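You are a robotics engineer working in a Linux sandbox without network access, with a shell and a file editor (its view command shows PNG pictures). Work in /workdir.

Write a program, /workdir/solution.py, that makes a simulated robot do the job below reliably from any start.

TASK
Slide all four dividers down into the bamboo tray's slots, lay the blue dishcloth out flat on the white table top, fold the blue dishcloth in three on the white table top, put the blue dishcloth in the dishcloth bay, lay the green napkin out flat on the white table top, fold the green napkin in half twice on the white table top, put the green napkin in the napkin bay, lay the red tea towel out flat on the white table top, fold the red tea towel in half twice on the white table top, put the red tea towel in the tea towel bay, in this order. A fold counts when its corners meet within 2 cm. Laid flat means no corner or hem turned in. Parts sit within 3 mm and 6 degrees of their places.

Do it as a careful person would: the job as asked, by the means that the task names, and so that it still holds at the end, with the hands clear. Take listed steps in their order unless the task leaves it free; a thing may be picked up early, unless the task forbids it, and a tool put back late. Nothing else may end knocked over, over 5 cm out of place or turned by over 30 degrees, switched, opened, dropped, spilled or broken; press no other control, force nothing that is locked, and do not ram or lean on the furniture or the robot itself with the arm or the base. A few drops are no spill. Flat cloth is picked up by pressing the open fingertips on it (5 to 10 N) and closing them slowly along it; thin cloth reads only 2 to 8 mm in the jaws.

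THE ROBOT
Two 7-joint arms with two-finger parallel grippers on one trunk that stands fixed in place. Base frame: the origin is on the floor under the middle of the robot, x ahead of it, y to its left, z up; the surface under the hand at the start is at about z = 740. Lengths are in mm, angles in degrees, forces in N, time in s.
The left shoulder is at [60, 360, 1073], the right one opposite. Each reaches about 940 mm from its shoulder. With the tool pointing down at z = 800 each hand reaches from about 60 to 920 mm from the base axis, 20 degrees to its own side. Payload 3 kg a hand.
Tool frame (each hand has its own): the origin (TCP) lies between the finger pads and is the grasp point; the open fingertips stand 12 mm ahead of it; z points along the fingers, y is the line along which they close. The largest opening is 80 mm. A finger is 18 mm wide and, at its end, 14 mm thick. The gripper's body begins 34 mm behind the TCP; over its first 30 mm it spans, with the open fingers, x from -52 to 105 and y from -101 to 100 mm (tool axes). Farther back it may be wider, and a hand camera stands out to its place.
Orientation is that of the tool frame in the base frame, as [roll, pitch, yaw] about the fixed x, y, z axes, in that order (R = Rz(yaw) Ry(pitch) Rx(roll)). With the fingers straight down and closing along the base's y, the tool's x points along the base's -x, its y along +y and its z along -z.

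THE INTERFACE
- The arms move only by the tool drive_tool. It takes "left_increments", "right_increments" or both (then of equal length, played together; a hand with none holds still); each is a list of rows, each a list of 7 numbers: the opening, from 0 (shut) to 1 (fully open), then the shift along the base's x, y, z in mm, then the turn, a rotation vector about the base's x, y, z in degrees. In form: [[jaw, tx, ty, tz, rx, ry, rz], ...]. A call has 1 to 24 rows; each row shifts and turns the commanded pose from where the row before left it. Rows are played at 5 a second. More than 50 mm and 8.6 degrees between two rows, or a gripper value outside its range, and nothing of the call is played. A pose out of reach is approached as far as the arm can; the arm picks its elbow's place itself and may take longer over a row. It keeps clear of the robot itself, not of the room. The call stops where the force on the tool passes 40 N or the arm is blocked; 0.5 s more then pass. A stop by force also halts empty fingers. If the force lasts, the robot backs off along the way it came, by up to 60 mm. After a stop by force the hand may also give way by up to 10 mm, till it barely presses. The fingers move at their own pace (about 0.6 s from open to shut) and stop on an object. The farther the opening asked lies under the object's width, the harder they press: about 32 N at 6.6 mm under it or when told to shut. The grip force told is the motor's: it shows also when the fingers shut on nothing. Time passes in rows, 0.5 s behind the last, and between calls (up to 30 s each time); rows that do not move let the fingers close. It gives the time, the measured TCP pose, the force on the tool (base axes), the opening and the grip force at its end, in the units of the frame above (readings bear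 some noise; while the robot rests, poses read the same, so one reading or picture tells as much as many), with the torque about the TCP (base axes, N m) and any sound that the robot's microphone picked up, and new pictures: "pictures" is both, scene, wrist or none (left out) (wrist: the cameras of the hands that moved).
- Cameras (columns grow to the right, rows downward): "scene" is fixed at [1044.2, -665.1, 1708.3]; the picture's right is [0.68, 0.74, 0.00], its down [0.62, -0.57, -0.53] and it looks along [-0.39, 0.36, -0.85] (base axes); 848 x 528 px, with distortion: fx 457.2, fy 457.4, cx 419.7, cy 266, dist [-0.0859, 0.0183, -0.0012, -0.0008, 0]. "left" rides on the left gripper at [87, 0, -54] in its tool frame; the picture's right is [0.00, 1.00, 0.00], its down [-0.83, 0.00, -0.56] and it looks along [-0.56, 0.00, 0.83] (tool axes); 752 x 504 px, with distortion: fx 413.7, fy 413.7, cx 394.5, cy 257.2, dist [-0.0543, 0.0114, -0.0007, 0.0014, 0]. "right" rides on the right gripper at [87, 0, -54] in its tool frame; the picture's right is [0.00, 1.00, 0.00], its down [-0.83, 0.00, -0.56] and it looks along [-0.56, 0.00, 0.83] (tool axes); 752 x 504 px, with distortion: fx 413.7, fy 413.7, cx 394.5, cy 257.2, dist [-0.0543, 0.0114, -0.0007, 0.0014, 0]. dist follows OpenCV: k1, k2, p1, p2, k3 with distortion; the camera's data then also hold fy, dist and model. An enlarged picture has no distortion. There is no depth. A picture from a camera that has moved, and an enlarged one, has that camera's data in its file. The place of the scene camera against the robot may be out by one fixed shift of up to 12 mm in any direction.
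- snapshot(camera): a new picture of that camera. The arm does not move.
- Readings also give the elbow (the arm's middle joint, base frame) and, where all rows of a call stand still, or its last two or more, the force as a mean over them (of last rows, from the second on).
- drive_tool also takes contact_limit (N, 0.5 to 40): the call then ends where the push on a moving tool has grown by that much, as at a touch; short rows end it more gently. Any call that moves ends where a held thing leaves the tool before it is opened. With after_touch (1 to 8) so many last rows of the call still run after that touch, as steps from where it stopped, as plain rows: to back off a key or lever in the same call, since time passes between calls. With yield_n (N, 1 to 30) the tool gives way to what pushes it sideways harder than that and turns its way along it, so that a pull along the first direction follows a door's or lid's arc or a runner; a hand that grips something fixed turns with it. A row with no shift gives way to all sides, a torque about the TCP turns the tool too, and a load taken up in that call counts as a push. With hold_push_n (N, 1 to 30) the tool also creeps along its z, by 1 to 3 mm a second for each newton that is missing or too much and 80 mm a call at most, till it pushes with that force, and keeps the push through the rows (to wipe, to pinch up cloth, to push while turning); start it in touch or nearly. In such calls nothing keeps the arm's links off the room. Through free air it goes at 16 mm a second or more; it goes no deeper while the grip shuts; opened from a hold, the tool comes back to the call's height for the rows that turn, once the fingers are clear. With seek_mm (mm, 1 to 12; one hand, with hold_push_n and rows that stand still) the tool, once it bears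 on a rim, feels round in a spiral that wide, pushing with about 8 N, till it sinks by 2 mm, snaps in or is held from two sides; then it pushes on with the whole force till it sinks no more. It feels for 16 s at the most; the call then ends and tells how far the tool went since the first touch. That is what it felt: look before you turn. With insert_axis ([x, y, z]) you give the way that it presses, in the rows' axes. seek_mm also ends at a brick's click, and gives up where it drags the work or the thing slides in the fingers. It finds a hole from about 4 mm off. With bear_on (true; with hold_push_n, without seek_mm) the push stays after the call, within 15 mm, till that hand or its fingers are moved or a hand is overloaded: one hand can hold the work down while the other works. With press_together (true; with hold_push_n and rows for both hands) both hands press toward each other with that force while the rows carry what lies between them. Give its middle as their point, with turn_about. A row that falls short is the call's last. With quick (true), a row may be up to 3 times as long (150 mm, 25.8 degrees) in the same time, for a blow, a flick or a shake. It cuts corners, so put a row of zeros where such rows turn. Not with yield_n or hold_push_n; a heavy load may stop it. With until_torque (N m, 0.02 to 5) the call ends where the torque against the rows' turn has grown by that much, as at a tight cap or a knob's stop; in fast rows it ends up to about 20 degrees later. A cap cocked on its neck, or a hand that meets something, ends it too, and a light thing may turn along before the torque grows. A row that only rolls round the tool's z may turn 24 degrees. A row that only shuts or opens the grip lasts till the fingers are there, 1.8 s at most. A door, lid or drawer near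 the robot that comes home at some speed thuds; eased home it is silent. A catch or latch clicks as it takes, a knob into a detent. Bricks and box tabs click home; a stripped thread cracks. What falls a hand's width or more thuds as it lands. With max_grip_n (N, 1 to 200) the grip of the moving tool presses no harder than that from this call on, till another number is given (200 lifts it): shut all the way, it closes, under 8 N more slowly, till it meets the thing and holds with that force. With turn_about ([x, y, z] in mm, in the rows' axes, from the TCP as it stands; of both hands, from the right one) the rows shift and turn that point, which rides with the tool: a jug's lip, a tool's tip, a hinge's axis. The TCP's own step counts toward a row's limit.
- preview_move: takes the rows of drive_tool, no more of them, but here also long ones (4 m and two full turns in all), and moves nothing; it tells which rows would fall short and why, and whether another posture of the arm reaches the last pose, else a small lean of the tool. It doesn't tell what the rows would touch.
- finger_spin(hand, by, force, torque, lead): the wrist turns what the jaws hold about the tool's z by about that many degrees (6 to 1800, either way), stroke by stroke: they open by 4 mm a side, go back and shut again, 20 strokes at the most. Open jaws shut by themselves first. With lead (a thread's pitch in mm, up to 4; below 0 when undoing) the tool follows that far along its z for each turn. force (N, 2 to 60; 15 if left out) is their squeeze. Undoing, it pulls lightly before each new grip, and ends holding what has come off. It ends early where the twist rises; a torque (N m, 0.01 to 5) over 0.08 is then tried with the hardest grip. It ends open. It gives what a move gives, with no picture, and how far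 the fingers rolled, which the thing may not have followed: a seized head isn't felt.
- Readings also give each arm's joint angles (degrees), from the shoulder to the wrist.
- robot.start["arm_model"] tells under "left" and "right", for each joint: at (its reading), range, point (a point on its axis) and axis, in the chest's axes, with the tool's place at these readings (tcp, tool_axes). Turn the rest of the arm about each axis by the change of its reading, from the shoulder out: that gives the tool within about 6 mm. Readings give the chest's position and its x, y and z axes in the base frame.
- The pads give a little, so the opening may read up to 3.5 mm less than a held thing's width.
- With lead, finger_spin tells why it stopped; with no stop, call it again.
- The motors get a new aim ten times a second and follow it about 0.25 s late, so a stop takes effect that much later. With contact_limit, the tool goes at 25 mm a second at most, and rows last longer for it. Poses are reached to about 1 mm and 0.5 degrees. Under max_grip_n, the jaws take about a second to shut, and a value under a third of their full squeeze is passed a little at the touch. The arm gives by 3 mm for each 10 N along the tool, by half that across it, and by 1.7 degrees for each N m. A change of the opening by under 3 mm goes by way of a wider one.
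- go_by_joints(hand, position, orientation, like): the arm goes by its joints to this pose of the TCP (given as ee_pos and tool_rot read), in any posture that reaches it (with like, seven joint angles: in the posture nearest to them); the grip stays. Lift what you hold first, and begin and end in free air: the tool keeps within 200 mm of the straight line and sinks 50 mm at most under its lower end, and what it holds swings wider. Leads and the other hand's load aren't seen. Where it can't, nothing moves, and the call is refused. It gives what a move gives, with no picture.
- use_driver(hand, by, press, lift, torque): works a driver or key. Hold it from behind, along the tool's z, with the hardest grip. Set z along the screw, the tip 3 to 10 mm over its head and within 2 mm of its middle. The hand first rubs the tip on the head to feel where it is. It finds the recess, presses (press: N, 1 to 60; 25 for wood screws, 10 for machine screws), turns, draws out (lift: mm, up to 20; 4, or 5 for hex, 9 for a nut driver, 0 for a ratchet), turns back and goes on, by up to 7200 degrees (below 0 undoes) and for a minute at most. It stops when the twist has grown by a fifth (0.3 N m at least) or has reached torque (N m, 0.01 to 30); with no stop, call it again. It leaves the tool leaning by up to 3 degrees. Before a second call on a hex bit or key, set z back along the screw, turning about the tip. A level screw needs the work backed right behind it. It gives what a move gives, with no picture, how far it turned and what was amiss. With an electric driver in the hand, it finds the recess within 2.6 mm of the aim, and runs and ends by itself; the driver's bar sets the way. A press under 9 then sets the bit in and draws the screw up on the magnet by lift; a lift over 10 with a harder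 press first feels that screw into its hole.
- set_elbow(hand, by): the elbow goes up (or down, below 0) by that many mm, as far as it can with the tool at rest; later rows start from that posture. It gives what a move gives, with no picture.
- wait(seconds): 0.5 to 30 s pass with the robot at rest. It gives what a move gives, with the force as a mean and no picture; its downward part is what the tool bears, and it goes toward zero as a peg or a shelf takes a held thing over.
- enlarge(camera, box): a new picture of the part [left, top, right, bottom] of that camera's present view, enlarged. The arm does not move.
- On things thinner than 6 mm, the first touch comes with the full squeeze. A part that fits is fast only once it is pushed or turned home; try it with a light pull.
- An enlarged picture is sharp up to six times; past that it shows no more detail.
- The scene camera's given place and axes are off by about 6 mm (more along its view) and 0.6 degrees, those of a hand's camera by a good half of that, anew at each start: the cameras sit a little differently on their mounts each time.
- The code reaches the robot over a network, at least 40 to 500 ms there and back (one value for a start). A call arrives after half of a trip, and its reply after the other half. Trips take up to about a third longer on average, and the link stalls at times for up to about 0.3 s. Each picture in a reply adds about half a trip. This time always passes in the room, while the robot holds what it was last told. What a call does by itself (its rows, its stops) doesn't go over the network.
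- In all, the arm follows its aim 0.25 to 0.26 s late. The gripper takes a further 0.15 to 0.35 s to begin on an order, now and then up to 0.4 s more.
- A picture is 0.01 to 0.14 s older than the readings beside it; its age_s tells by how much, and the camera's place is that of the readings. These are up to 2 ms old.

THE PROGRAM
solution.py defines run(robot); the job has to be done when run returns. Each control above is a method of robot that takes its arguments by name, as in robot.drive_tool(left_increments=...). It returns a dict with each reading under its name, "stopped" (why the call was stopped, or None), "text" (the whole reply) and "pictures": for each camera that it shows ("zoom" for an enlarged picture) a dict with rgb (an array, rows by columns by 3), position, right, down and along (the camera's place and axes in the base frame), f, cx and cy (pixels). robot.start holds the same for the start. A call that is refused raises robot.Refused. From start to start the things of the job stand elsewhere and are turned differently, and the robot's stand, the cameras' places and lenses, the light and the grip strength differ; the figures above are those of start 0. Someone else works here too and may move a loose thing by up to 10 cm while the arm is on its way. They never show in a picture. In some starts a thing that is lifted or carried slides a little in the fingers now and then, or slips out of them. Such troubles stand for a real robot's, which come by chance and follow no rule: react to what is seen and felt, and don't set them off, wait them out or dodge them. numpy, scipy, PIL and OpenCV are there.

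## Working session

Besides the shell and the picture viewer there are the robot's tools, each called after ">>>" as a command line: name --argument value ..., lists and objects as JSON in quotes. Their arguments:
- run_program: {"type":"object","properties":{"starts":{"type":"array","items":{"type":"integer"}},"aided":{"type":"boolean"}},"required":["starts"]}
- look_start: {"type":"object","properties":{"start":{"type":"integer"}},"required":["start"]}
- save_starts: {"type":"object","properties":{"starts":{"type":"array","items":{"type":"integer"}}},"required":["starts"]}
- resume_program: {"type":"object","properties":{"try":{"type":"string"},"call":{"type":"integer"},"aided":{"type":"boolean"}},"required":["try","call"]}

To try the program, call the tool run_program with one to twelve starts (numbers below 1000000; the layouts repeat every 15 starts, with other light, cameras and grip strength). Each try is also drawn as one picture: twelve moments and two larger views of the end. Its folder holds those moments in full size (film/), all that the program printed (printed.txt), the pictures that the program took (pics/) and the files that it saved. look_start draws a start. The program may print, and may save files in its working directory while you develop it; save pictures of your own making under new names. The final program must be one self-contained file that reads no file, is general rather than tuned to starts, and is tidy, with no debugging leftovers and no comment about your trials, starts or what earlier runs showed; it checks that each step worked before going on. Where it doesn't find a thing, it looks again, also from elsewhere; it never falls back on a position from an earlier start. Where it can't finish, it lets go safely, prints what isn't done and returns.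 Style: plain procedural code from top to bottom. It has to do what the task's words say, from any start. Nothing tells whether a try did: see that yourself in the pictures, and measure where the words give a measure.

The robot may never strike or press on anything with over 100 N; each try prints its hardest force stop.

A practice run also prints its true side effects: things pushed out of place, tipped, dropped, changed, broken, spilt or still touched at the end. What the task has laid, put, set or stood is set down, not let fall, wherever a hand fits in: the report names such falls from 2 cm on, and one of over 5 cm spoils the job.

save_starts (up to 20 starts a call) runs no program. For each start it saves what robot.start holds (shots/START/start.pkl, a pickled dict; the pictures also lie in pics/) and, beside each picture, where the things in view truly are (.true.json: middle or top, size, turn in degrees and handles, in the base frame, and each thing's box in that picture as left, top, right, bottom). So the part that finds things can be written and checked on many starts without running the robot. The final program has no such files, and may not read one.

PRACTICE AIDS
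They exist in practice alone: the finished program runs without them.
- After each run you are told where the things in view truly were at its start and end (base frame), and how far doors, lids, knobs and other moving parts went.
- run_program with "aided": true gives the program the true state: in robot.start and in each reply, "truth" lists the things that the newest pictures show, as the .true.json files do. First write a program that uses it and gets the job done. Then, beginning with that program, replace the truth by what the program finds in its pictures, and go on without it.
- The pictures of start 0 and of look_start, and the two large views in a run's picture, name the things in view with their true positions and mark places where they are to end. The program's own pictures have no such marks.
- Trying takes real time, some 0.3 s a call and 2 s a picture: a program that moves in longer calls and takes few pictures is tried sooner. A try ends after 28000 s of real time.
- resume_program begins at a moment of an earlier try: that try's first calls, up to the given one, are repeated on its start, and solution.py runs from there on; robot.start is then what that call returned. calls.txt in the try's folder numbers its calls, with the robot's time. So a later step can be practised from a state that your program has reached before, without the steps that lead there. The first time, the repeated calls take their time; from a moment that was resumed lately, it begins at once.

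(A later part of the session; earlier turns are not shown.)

View /workdir/tmp/m.png

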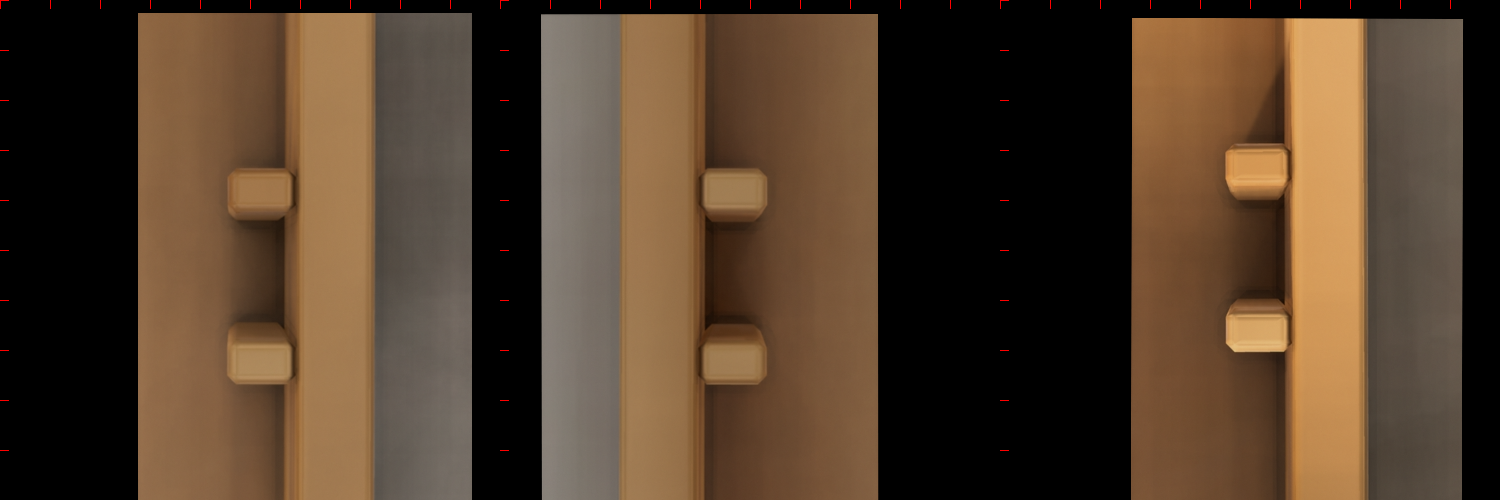

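```bash
cd /workdir && wc -l src/*.py && cat src/a_motion.py src/d_dividers.py
```

```text
  187 src/a_motion.py
  117 src/b_camera.py
  240 src/c_wood.py
  380 src/d_dividers.py
  138 src/e_outline.py
  199 src/f_handling.py
  323 src/g_flatten.py
  209 src/h_folding.py
   35 src/i_run.py
 1828 total
import itertools
import math

import cv2
import numpy as np
from scipy import ndimage, optimize
from scipy.spatial.transform import Rotation

# Lengths are in mm, angles in degrees, forces in N; places are in the robot's base frame.
HANDS = ("left", "right")
DOWN = np.diag([-1.0, 1.0, -1.0])
UP = np.array([0.0, 0.0, 1.0])
SHOULDER = {"left": np.array([60.0, 360.0, 1073.0]), "right": np.array([60.0, -360.0, 1073.0])}
CAMERA_IN_TOOL = np.array([87.0, 0.0, -54.0])
CAMERA_PITCH = 34.3
FINGERTIP = 12.0
TABLE = 740.0

state = {}


# ---------------------------------------------------------------- geometry

def unit(v):
    return np.asarray(v, float) / max(np.linalg.norm(v), 1e-9)


def heading(angle):
    return np.array([math.cos(math.radians(angle)), math.sin(math.radians(angle)), 0.0])


def bearing(v):
    return math.degrees(math.atan2(v[1], v[0]))


def wrap(angle, period=360.0):
    return (angle + period / 2) % period - period / 2


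def turn(axis, angle):
    return Rotation.from_rotvec(unit(axis) * angle, degrees=True).as_matrix()


def at(p, z):
    return np.array([p[0], p[1], z], float)


def tool(yaw, lean=0.0, toward=0.0):
    """Fingers down, turned by yaw, their tips then swung by lean toward the given bearing."""
    return turn(heading(toward - 90), lean) @ turn(UP, yaw) @ DOWN


def reach_margin(hand, p, R):
    """How much farther the arm could stretch at this tool pose."""
    flange = np.asarray(p) - 207 * R[:, 2] - SHOULDER[hand]
    along = flange @ R[:, 2]
    return 700 - math.hypot(along, np.linalg.norm(flange - along * R[:, 2]) - 88)


# ---------------------------------------------------------------- motion

def position(hand):
    return np.array(state["reply"][hand + "_ee_pos"], float)


def orientation(hand):
    return Rotation.from_euler("xyz", state["reply"][hand + "_tool_rot"], degrees=True).as_matrix()


def opening(hand):
    return state["reply"][hand + "_grip_width"]


def aim(hand):
    return state["aim"][hand]


def take_reply(reply):
    """Keep the newest readings, and hold the tracked aim of each hand close to where it really is."""
    state["reply"] = reply
    for hand in HANDS:
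        p, R, jaw = aim(hand)
        miss = position(hand) - p
        twist = Rotation.from_matrix(orientation(hand) @ R.T).as_rotvec()
        gain = 1.0 if np.linalg.norm(miss) > 2.5 or np.linalg.norm(twist) > 0.02 else 0.3
        state["aim"][hand] = (p + gain * miss, Rotation.from_rotvec(gain * twist).as_matrix() @ R, jaw)
    return reply


def way(hand, p=None, R=None, jaw=None, speed=240.0, rows=1):
    """A waypoint of one hand; what is left out stays as it is. jaw is the opening in mm."""
    return {hand: (p, R, jaw), "speed": speed, "rows": rows}


def both(*ways):
    """Waypoints of different hands, to be reached together."""
    joined = {key: value for w in ways for key, value in w.items()}
    return {**joined, "speed": min(w["speed"] for w in ways), "rows": max(w["rows"] for w in ways)}


def yaw_and_swing(hand, R):
    """An orientation as a turn about the vertical, within the wrist's range, followed by a swing of the fingers."""
    quaternion = Rotation.from_matrix(R @ DOWN).as_quat()
    middle = 40.0 if hand == "right" else -40.0
    yaw = middle + wrap(2 * bearing(quaternion[[3, 2]]) - middle)
    return np.r_[yaw, Rotation.from_matrix(R @ tool(yaw).T).as_rotvec(degrees=True)]


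def go(*ways, pictures=None, tries=3, **options):
    """Drive through the waypoints in as few calls as possible; a plain move that falls short is taken up again."""
    hands = [h for h in HANDS if any(h in w for w in ways)]
    quick = any(w["speed"] > 250 for w in ways)
    now = dict(state["aim"])
    steps = []
    for w in ways:
        legs, count = {}, w["rows"]
        for h in hands:
            goal = [now[h][i] if v is None else v for i, v in enumerate(w.get(h, (None,) * 3))]
            legs[h] = [np.r_[p, yaw_and_swing(h, R), jaw] for p, R, jaw in (now[h], goal)]
            change = legs[h][1] - legs[h][0]
            count = max(count, math.ceil(np.linalg.norm(change[:3]) * 5 / w["speed"] - 1e-6),
                        math.ceil(1.1 * np.linalg.norm(change[3:7]) / (8.0 * max(1.0, w["speed"] / 250))))
        for k in range(count):
            rows = {}
            for h, (first, last) in legs.items():
                v = first + (last - first) * (k + 1) / count
                R = Rotation.from_rotvec(v[4:7], degrees=True).as_matrix() @ tool(v[3])
                spin = Rotation.from_matrix(R @ now[h][1].T).as_rotvec(degrees=True)
                rows[h] = [float(np.clip(v[7] / 80, 0, 1)), *map(float, v[:3] - now[h][0]), *map(float, spin)]
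                now[h] = (v[:3], R, v[7])
            steps.append((rows, dict(now)))
    for first in range(0, len(steps), 24):
        part = steps[first:first + 24]
        arguments = {h + "_increments": [rows[h] for rows, _ in part] for h in hands}
        if pictures and first + 24 >= len(steps):
            arguments["pictures"] = pictures
        state["aim"] = {**state["aim"], **{h: part[-1][1][h] for h in hands}}
        reply = take_reply(state["robot"].drive_tool(**arguments, **options, **({"quick": True} if quick else {})))
        if reply["stopped"]:
            break
        misses = [max(np.linalg.norm(position(h) - aims[h][0]) for h in hands) for _, aims in part]
        if misses[-1] > 15 and tries > 1 and not options:
            note("short", np.round(misses), tries)
            rest = steps[first + int(np.argmin(misses)):]
            return go(*[both(*[way(h, *aims[h]) for h in hands]) for _, aims in rest], pictures=pictures, tries=tries - 1)
    return reply


def begin(robot):
    state.update(robot=robot, reply=robot.start, aim={}, filled=[], mount={h: np.zeros(6) for h in HANDS})
    for hand in HANDS:
        shut = robot.start[hand + "_finger_force"] > 5
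        state["aim"][hand] = (position(hand), orientation(hand), 0.0 if shut else min(opening(hand), 80.0))


def camera_pose(p, yaw, tilt=0.0):
    """The tool pose that puts a hand's camera at p, looking down; tilt swings its view toward yaw."""
    R = tool(yaw, tilt - CAMERA_PITCH, yaw)
    return np.asarray(p, float) - R @ CAMERA_IN_TOOL, R


def park(hand):
    side = 1 if hand == "left" else -1
    return way(hand, [420, 470 * side, 1050], tool(0), speed=450)


def unwind(hand):
    """Bring an arm whose shoulder has wound itself round back to its plain posture; the hand has to be in free air."""
    if abs(state["reply"][hand + "_joint angles"][2]) > 60:
        note("unwind", hand, state["reply"][hand + "_joint angles"])
        try:
            take_reply(state["robot"].go_by_joints(hand=hand, position=[630, 340 if hand == "left" else -340, 1010],
                                                   orientation=[180, 0, 180], like=[0, 10, 0, 115, 0, 55, 0]))
        except state["robot"].Refused:
            pass


def viewpoint(hand, target, height, yaw, tilts=(0, 12, 24, 34)):
    """A tool pose in reach from which the camera has the target in view, as steeply as can be."""
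    inward = unit(at(SHOULDER[hand] - at(target, 0), 0))
    for shift in range(0, 600, 20):
        for tilt in tilts:
            eye = at(target, TABLE + height) - heading(yaw) * height * math.tan(math.radians(tilt)) * 0.85
            p, R = camera_pose(eye + shift * inward, yaw, tilt)
            if reach_margin(hand, p, R) > 8:
                return p, R
    return p, R


# ---------------------------------------------------------------- putting the dividers in

GRIP_HEIGHT = 36.0
CARRY_HEIGHT = TABLE + TRAY_RIM + GRIP_HEIGHT + 22


def survey():
    """Find the table's edge and the tray, and learn how the right camera sits on its mount."""
    views, pose = [], None
    for target, tilt in (((700, -480), 24), ((620, -300), 0), ((620, -650), 0)):
        if pose is None:
            views.append(look("right", target, 500, 0, park("left"), tilts=(tilt,)))
            state["edge"] = table_edge(views)
            pose = None if state["edge"] is None else search_tray(views)
    for _ in range(3):
        if pose is None:
            return False
        views = [look("right", pose[:2] + [20, 0], 420, 170),
                 look("right", pose[:2] + [0, 20], 420, 90),
                 look("right", pose[:2] + [-80, 170], 420, 90),
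                 look("right", pose[:2] + [-80, -150], 420, 90),
                 look("right", pose[:2] + [-100, 20], 300, 50, tilts=(34,)),
                 look("right", pose[:2] + [-110, 0], 380, 0, tilts=(20,))]
        pose = search_tray(views[1:2])
        if pose is not None:
            pose = fit_outline(views[1:2], TRAY, pose, (16, 6))[0]
            pose, points, mount = fit_outline(views, TRAY, pose, (14, 8, 4, 2), calibrate=True)
            views = [remounted(v, mount) for v in views]
            if all(len(fit_outline([v], TRAY, pose, (2,), free=[])[1]) > 30 for v in views):
                break
    else:
        return False
    state["mount"]["right"] = mount
    state["edge"] = table_edge(views) or state["edge"]
    state["tray"] = pose
    labels = [placed(pose, [[(side * x + dx, y, TRAY_FLOOR) for y in range(-44, 45, 2)]
                            for x, _ in BAYS.values() for dx in (-5, 0, 5)]) for side in (1, -1)]
    lettering = [np.abs(np.diff(sample(views[1]["logs"], project(views[1], p))[..., 0], 2)).mean() for p in labels]
    state["way round"] = 1 if lettering[0] > lettering[1] else -1
    note("calibrated", pose, len(points), mount, lettering, state["edge"])
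    return True


def locate_tray():
    """Measure the tray's pose anew; gives the picture, or None where the tray isn't found."""
    for height, yaw in ((420, 90), (480, 150), (500, 30)):
        view = look("right", state["tray"][:2] + [0, 20], height, yaw)
        pose, points, _ = fit_outline([view], tray_shape(), state["tray"], (10, 4, 2))
        if not tray_is_pinned(points):
            pose = search_tray([view])
            if pose is None:
                continue
            pose, points, _ = fit_outline([view], tray_shape(), pose, (24, 10, 4, 2))
        if tray_is_pinned(points):
            state["tray"] = pose
            note("tray", pose[[0, 1, 3]], len(points))
            return view
    return None


def slot_place(n, tray=None):
    return placed(state["tray"] if tray is None else tray, [slot_offset(n), 0, 0])


def holds(hand, width):
    return abs(opening(hand) - width) < 4


def let_go_of_wood(hand="right", gap=28):
    go(way(hand, jaw=gap), way(hand, at(aim(hand)[0], max(aim(hand)[0][2], CARRY_HEIGHT) + 10), speed=200))


def slide_tray(goal):
    """Slide the tray over the table to a pose, by the seated divider that is best in reach."""
    def ease(n):
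        ends = [slot_place(n, pose) + (TRAY_RIM + 30) * UP for pose in (state["tray"], goal)]
        return min(0, *[reach_margin("right", p, DOWN) for p in ends]) - abs(slot_offset(n)) / 50

    n = max(state["filled"], key=ease)
    grip, R = slot_place(n) + (TRAY_RIM - 3) * UP, tool(state["tray"][3] + 90)
    go(way("right", at(grip, CARRY_HEIGHT), R, 28, speed=450))
    if not go(way("right", grip + 22 * UP), way("right", grip, speed=60))["stopped"]:
        go(way("right", jaw=0))
        if holds("right", DIVIDER_THICKNESS):
            go(way("right", at(slot_place(n, goal), grip[2]), tool(goal[3] + 90), speed=110))
            state["tray"] = goal.copy()
    let_go_of_wood()


def finger_room(p, R, gap, others):
    """How far the open fingers stay from the tray and from the other dividers."""
    points = [(x, side * (gap / 2 + y), z) for x in (-9, 9) for side in (-1, 1)
              for y, z in ((0, 12), (7, 12), (14, 12), (7, 4), (14, 4), (14, -4), (19, -11), (24, -18), (12, -18), (30, -28))]
    things = [(tray_shape(), state["tray"])] + [(DIVIDER, other) for other in others]
    return min(distance_to(shape, pose, p + np.array(points) @ R.T).min() for shape, pose in things)


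def free_spot(views, others):
    """The pose in which a divider could stand clear of everything, where both hands reach it."""
    box = (state["edge"] + 15, 800, state["tray"][1] + 100, state["tray"][1] + 700)
    grid = plane_grid(box, TABLE + 20, 5.0)
    free = (table_map(views, box, TABLE, 5.0, lambda logs: is_table(logs) | is_walnut(logs, 55)) > 0.4) & ~inside_tray(grid, 5)
    for other in others:
        free &= distance_to(DIVIDER, other, grid) > 3
    room = 5 * ndimage.distance_transform_edt(np.pad(ndimage.binary_closing(free, iterations=1), 1))[1:-1, 1:-1]
    far = np.maximum(np.linalg.norm(grid[..., :2] + [0, 55] - SHOULDER["left"][:2], axis=-1) - 740, 0)
    best = (-np.inf, None)
    for yaw in range(60, 121, 3):
        line = np.zeros((61, 61), bool)
        line[tuple(np.int32(np.outer(heading(yaw)[:2], np.arange(-30, 31)) + 30.5))] = True
        score = np.minimum(ndimage.minimum_filter(room, footprint=line, mode="constant"), 55) - far / 3 - abs(yaw - 90) / 8
        if score.max() > best[0]:
            best = (score.max(), np.r_[grid.reshape(-1, 3)[score.argmax()], yaw, 0, 0])
    return best[1]


def stand_divider_down(hand, spot, R):
    """Stand the held divider on the table with the fingers over this spot, pressed level, and let go."""
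    height = max(aim(hand)[0][2], CARRY_HEIGHT + 20)
    go(way(hand, at(aim(hand)[0], height), speed=120), way(hand, at(spot, height), R, speed=200))
    if opening(hand) > 8:
        go(way(hand, at(spot, TABLE + 75), speed=120))
        go(way(hand, at(spot, TABLE + FINGERTIP + 1), speed=25), contact_limit=8)
    let_go_of_wood(hand, max(opening(hand) + 12, 24))


def fetch_divider(pose):
    """Draw a divider that stands beyond upright reach nearer, with the hand leaning out to it."""
    yaw = pose[3] % 180
    choices = [(lean, along) for lean in range(0, 23, 2) for along in sorted(range(-120, 121, 20), key=abs)]
    choices.sort(key=lambda c: c[0] + abs(c[1]) / 12)
    margins = [reach_margin("right", placed(pose, [along, 0, 13]), tool(yaw, lean, yaw - 90)) for lean, along in choices]
    lean, along = choices[int(np.argmax(np.minimum(margins, 1)))]
    grip, R = placed(pose, [along, 0, 13]), tool(yaw, lean, yaw - 90)
    note("fetch", pose[[0, 1, 3]], lean, along)
    go(way("right", grip - 80 * R[:, 2] - 15 * heading(yaw - 90), R, 44, speed=450))
    if not go(way("right", grip - 25 * R[:, 2]), way("right", grip, speed=100))["stopped"]:
        go(way("right", jaw=0))
        if holds("right", DIVIDER_THICKNESS):
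            nearer = grip + [min(720 - pose[0], -60), 10, 1]
            go(way("right", grip + [-25, 0, 2], speed=80), way("right", nearer, tool(yaw), speed=120))
            go(way("right", nearer - 10 * UP, speed=25), contact_limit=4)
    let_go_of_wood(gap=36)


def pick_divider(pose):
    """Measure a standing divider from right above, and lift it by its middle. Gives its pose, or None."""
    view = look("right", pose, 390, pose[3] % 180)
    near = standing_dividers([view], (pose[0] - 150, pose[0] + 150, pose[1] - 250, pose[1] + 250))
    near.sort(key=lambda p: distance_to(DIVIDER, p, pose[:3]))
    if not near or np.linalg.norm(near[0][:2] - pose[:2]) > 40:
        return None
    pose, points, _ = fit_outline([view], DIVIDER, near[0], (3, 2))
    note("pick", pose[[0, 1, 3]], len(points), (points[:, 1] > 5).sum(), (points[:, 1] < -5).sum(), (points[:, 0] > 149).sum(), (points[:, 0] < -149).sum())
    if min((points[:, 1] > 5).sum(), (points[:, 1] < -5).sum()) < 5 or (np.abs(points[:, 0]) > 149).sum() < 3:
        return None
    grip, R = at(pose, TABLE + GRIP_HEIGHT), tool(pose[3] % 180)
    gap = next((gap for gap in (34, 28, 23) if finger_room(grip, R, gap, near[1:]) > 5), 19)
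    go(way("right", grip + 100 * UP, R, 60, speed=450), pictures="wrist")
    again, points, _ = fit_outline([view_of("right")], DIVIDER, pose, (10, 4))
    if len(points) < 12 or (np.abs(own_axes(pose, again[:3]))[:2] > [18, 6]).any():
        note("   again", again - pose, len(points))
        return None
    go(way("right", grip + 22 * UP, jaw=gap), way("right", rows=1))
    if not go(way("right", grip + 12 * UP), way("right", grip, speed=60))["stopped"]:
        go(way("right", jaw=0))
        if holds("right", DIVIDER_THICKNESS):
            state["off middle"] = (position("right") - pose[:3]) @ heading(pose[3] % 180)
            state["grip height"] = position("right")[2] - TABLE
            room = min([distance_to(DIVIDER, other, spine(pose)).min() for other in near[1:]], default=100)
            inward = np.clip(state["edge"] + 75 - spine(pose)[:, 0].min(), 0, max(room - 30, 0))
            pose[0] += inward
            go(way("right", grip + [inward, 0, 1], speed=120), way("right", at(pose, CARRY_HEIGHT), speed=150))
            return pose
    let_go_of_wood(gap=gap)
    return None


def insert_divider(n, shift):
    """Slide the held divider into slot n, beginning this far across from the slot's middle.

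    It is rolled and tipped so that one lower corner dips between the ribs, shifted along itself till that end meets
    the wall, levelled, shifted across till it meets the ribs, and then stood upright and pushed down."""
    yaw = state["tray"][3]
    across, along = heading(yaw), heading(yaw + 90)
    upright = tool(yaw + 90)
    low_edge = upright.T @ (-6 * across - state["grip height"] * UP)
    middle = slot_place(n) + state["off middle"] * along

    def rolled(edge, roll, tip=0.0, **pace):
        R = turn(across, -tip) @ tool(yaw + 90, roll, yaw)
        return way("right", edge - R @ low_edge, R, **pace)

    edge = middle + shift * across + (TRAY_RIM + 1.2) * UP
    before, beyond = edge - 5.5 * along, edge + 4.5 * along
    if holds("right", DIVIDER_THICKNESS):
        go(way("right", at(middle, CARRY_HEIGHT), upright, speed=220), rolled(before + 12 * UP, 15, 2), rolled(before, 15, 2, rows=3),
           rolled(before, 15, 2), rolled(beyond, 15, 2, rows=5), rolled(beyond - 4.5 * UP, 15, rows=3))
    if not holds("right", DIVIDER_THICKNESS):
        return False
    z0, f0 = position("right")[2], np.r_[state["reply"]["right_force"], state["reply"]["right_torque"][0] * 10]
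    edge = beyond - 4.5 * UP
    go(rolled(edge, 15, rows=3), rolled(edge - 2 * along - (shift + 13) * across, 15, rows=7), hold_push_n=3)
    z1, f1 = position("right")[2], np.r_[state["reply"]["right_force"], state["reply"]["right_torque"][0] * 10]
    edge = aim("right")[0] + aim("right")[1] @ low_edge
    go(*[rolled(edge, roll) for roll in (12, 9, 6, 3, 0)], hold_push_n=3)
    z2 = position("right")[2]
    seat = TABLE + TRAY_FLOOR + state["grip height"]
    if holds("right", DIVIDER_THICKNESS):
        go(way("right", at(aim("right")[0] + 0.5 * across, seat - 6), upright, speed=25), contact_limit=8)
    note("insert", n, shift, np.round([z1 - z0, z2 - z0, position("right")[2] - seat], 1), f0, f1, state["reply"]["right_torque"][0], opening("right"))
    if not holds("right", DIVIDER_THICKNESS) or position("right")[2] > seat + 4:
        return False
    go(way("right", at(middle, seat), speed=25))
    let_go_of_wood()
    return True


def turn_divider_over(spot):
    """Pass a divider that the right hand holds flat to the left one, which stands it on its edge."""
    giving, taking = tool(180, 45, 90), tool(0, 45, -90)
    p = np.array([700.0, state["tray"][1] + TRAY_WIDTH + 70, 880.0])
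    grip = p + [-110, 0, 0] + 6 * giving[:, 2] - 10 * taking[:, 2]
    go(way("right", at(p, 900), tool(135), speed=200), both(way("right", p, giving), way("left", grip - 130 * taking[:, 2], taking, 64)))
    if holds("right", DIVIDER_HEIGHT):
        go(way("left", grip, speed=100))
        go(way("left", jaw=0))
    note("handover", opening("left"), opening("right"), state["reply"]["left_force"])
    if holds("left", DIVIDER_THICKNESS):
        go(way("right", jaw=75), way("right", p - 80 * giving[:, 2], speed=150), way("right", p + [-60, -230, 130], tool(110), speed=400))
        go(way("left", R=tool(0)))
        stand_divider_down("left", spot[:3] + (110 - state["off middle"]) * heading(spot[3]), tool(spot[3] - 180))
    else:
        go(way("left", jaw=70), way("left", grip - 130 * taking[:, 2]), park("left"))
        stand_divider_down("right", spot[:3] - state["off middle"] * heading(spot[3]), tool(spot[3]))
    go(way("left", at(aim("left")[0], 950), jaw=80, speed=400), park("left"))


def shift_stray(pose, height, standing):
    """Press on a divider that the fingers can't take, and draw it into reach, or toward the side with more room."""
    def room(p):
        return min(distance_to(shape, place, at(p, TABLE + 40)) for shape, place in
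                   [(tray_shape()[3:] or tray_shape(), state["tray"])] + [(DIVIDER, other) for other in standing])

    top, yaw = pose[:3] + height / 2 * UP, pose[3] % 180
    beyond = -reach_margin("right", top + 40 * UP, DOWN)
    if beyond < 10:
        shift, R = max((side * 28 * heading(yaw + 90) for side in (1, -1)), key=lambda s: room(top + 0.6 * s)), tool(yaw)
    elif inside_tray(top) and state["filled"] and state["tray"][0] > state["edge"] + 150:
        slide_tray(state["tray"] - [min(beyond + 30, state["tray"][0] - state["edge"] - 110), 0, 0, 0, 0, 0])
        return True
    else:
        behind = state["tray"][1] + TRAY_WIDTH / 2 + 25 - spine(pose)[:, 1].min()
        shift = np.array([0, behind + 10, 0]) if behind > 15 and not inside_tray(top) else np.array([-beyond - 50, 0, 0])
        top = top + 40 * (shift[1] > 0) * heading(yaw)
        R = reaching("right", top + np.maximum(shift, 0) + 20 * UP, tool(180))
    go(way("right", top - 80 * R[:, 2], R, 0, speed=450), way("right", top - (FINGERTIP + 15) * R[:, 2], speed=120))
    go(way("right", rows=10), hold_push_n=5)
    go(way("right", aim("right")[0] + shift, speed=max(np.linalg.norm(shift) / 4, 30)), hold_push_n=5)
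    go(way("right", aim("right")[0] - 90 * R[:, 2]))
    return True


def rescue_divider(views, standing):
    """Find a divider that lies or leans somewhere, and stand it on the table. Gives whether one was moved."""
    y = state["tray"][1]
    views = views + [look("right", (x, y + 40), 430, 90) for x in (500, 640, 800)]
    for shape in DIVIDER_SHAPES:
        strays = stray_dividers(views, shape, (250, 1100, y - 260, y + 700), standing)
        note("strays", np.round(strays, 1).tolist())
        if strays:
            break
    else:
        return False
    pose, yaw = strays[0], strays[0][3] % 180
    close = [look("right", pose[:3] + side * heading(yaw + 90), 380, yaw) for side in (120, 0)]
    box = (pose[0] - 180, pose[0] + 180, pose[1] - 220, pose[1] + 220)
    guesses = [pose, pose + [0, 0, 0, 0, 0, 90]] + stray_dividers(close, shape, box, standing)[:1]
    strays = best_dividers(close + views, shape, guesses, (8, 4, 2), ANYHOW, 0.5, standing)
    note("closer", np.round(strays, 1).tolist())
    if not strays:
        return False
    pose, yaw = strays[0], strays[0][3] % 180
    axis = axes_of(pose)[:, 0] * -np.sign(axes_of(pose)[:, 0] @ heading(yaw))
    sine, cosine = np.abs(heading(pose[5])[1::-1])
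    width, height = 12 * cosine + 41 * sine, 41 * cosine + 12 * sine
    flat, choices = width > height, []
    R = tool(yaw, np.clip(-math.degrees(math.asin(axis[2])), -10, 16) * (width > height), yaw)
    for along in range(-15, 91, 15) if flat else range(-75, 76, 15):
        p = pose[:3] + along * axis + (height / 2 - 6) * UP
        p[2] = max(p[2], TABLE + FINGERTIP + 1.5 + TRAY_FLOOR * inside_tray(p, 35))
        for play in (22, 15, 9):
            room = min(finger_room(p, R, width + play, standing), play / 2, reach_margin("right", p, R) + 15)
            choices.append((room - abs(along - 55 * flat) / 30, room, along, width + play, p))
    _, room, along, gap, grip = max(choices, key=lambda c: c[0])
    note("rescue", flat, room, along, gap, grip)
    if room < 1:
        return shift_stray(pose, height, standing)
    spot = free_spot(views, standing)
    note("spot", spot)
    go(way("right", grip + 70 * UP, R, gap, speed=450), way("right", grip + 30 * UP))
    go(way("right", grip, speed=25), contact_limit=10)
    go(way("right", jaw=0))
    state["off middle"] = along
    note("gripped", opening("right"), position("right") - grip)
    if opening("right") > 8:
        go(way("right", at(grip, max(grip[2] + 40, CARRY_HEIGHT) + 45), speed=100))
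    if holds("right", DIVIDER_HEIGHT):
        turn_divider_over(spot)
    elif opening("right") > 8:
        stand_divider_down("right", spot[:3] - along * heading(spot[3]), tool(spot[3]))
    else:
        let_go_of_wood()
    return True


def put_in_dividers():
    """Fill the four slots, nearest first; the tray is drawn nearer for a slot beyond reach."""
    filled, waiting, doubt, fruitless, failures = state["filled"], [], False, 0, 0
    for _ in range(60):
        if len(filled) == 4 or fruitless == 3:
            break
        if not waiting:
            y = state["tray"][1] + TRAY_WIDTH / 2 + 210
            views = [look("right", (x + 50 * fruitless, y), 430, 90 - 25 * fruitless, tilts=(12, 24, 34)) for x in (540, 760)]
            waiting = standing_dividers(views, (0, 1100, y - 320, y + 420), 1.6 if doubt else 0.8)
            note("loose", np.round(waiting, 1)[:, [0, 1, 3]].tolist() if waiting else [])
            doubt = False
            if len(waiting) + len(filled) < 4 and locate_tray() is not None and rescue_divider(views, waiting):
                waiting, fruitless = [], 0
                continue
            fruitless = 0 if waiting else fruitless + 1
            if not waiting:
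                continue
        waiting.sort(key=lambda p: reach_margin("right", p[:3], DOWN) - 130 * (spine(p)[:, 0].min() < state["edge"] + 40))
        pose = waiting.pop()
        if reach_margin("right", at(pose, TABLE + GRIP_HEIGHT + 100), DOWN) < 8:
            fetch_divider(pose)
            waiting = []
            continue
        n = min((k for k in range(4) if k not in filled), key=lambda k: slot_place(k)[0])
        short = next(d for d in range(0, 600, 5) if reach_margin("right", at(slot_place(n), CARRY_HEIGHT) - [d, 0, 0], DOWN) > -3)
        if short and filled and locate_tray() is not None:
            slide_tray(state["tray"] - [short + 10, 0, 0, 0, 0, 0])
        if locate_tray() is None:
            break
        pose = pick_divider(pose)
        if pose is not None and insert_divider(n, (-1.2, 1.0, -3.2)[failures % 3]):
            filled.append(n)
            failures = 0
            continue
        waiting, doubt, failures = [], pose is None, failures + (pose is not None)
        if holds("right", DIVIDER_THICKNESS):
            stand_divider_down("right", pose, tool(pose[3] % 180))
        else:
            go(way("right", at(aim("right")[0], CARRY_HEIGHT + 60)))
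    return len(filled) == 4


def put_tray_back():
    for _ in range(3):
        if not state["filled"] or locate_tray() is None or (np.abs(state["tray"] - state["home"])[ON_TABLE] < [8, 8, 3]).all():
            break
        slide_tray(state["home"])


def calibrate_left_camera():
    """Learn how the left camera sits on its mount, from the tray, whose pose is known."""
    x, y = state["tray"][0], max(state["tray"][1] + 380, -80)
    go(way("right", [330, -620, 1100], tool(60), speed=450))
    views = []
    for eye, yaw, tilt in (((x - 130, y, 1060), -90, 34), ((x - 250, y - 40, 1100), -50, 34), ((x - 110, y + 20, 1150), -110, 28)):
        go(way("left", *camera_pose(eye, yaw, tilt), 80, speed=450), pictures="wrist")
        views.append(view_of("left"))
    _, points, mount = fit_outline(views, tray_shape(), state["tray"], (14, 8, 4, 2), [], True)
    if len(points) > 150 and np.abs(mount[:3]).max() < 11:
        state["mount"]["left"] = mount
    note("left", len(points), mount)
```

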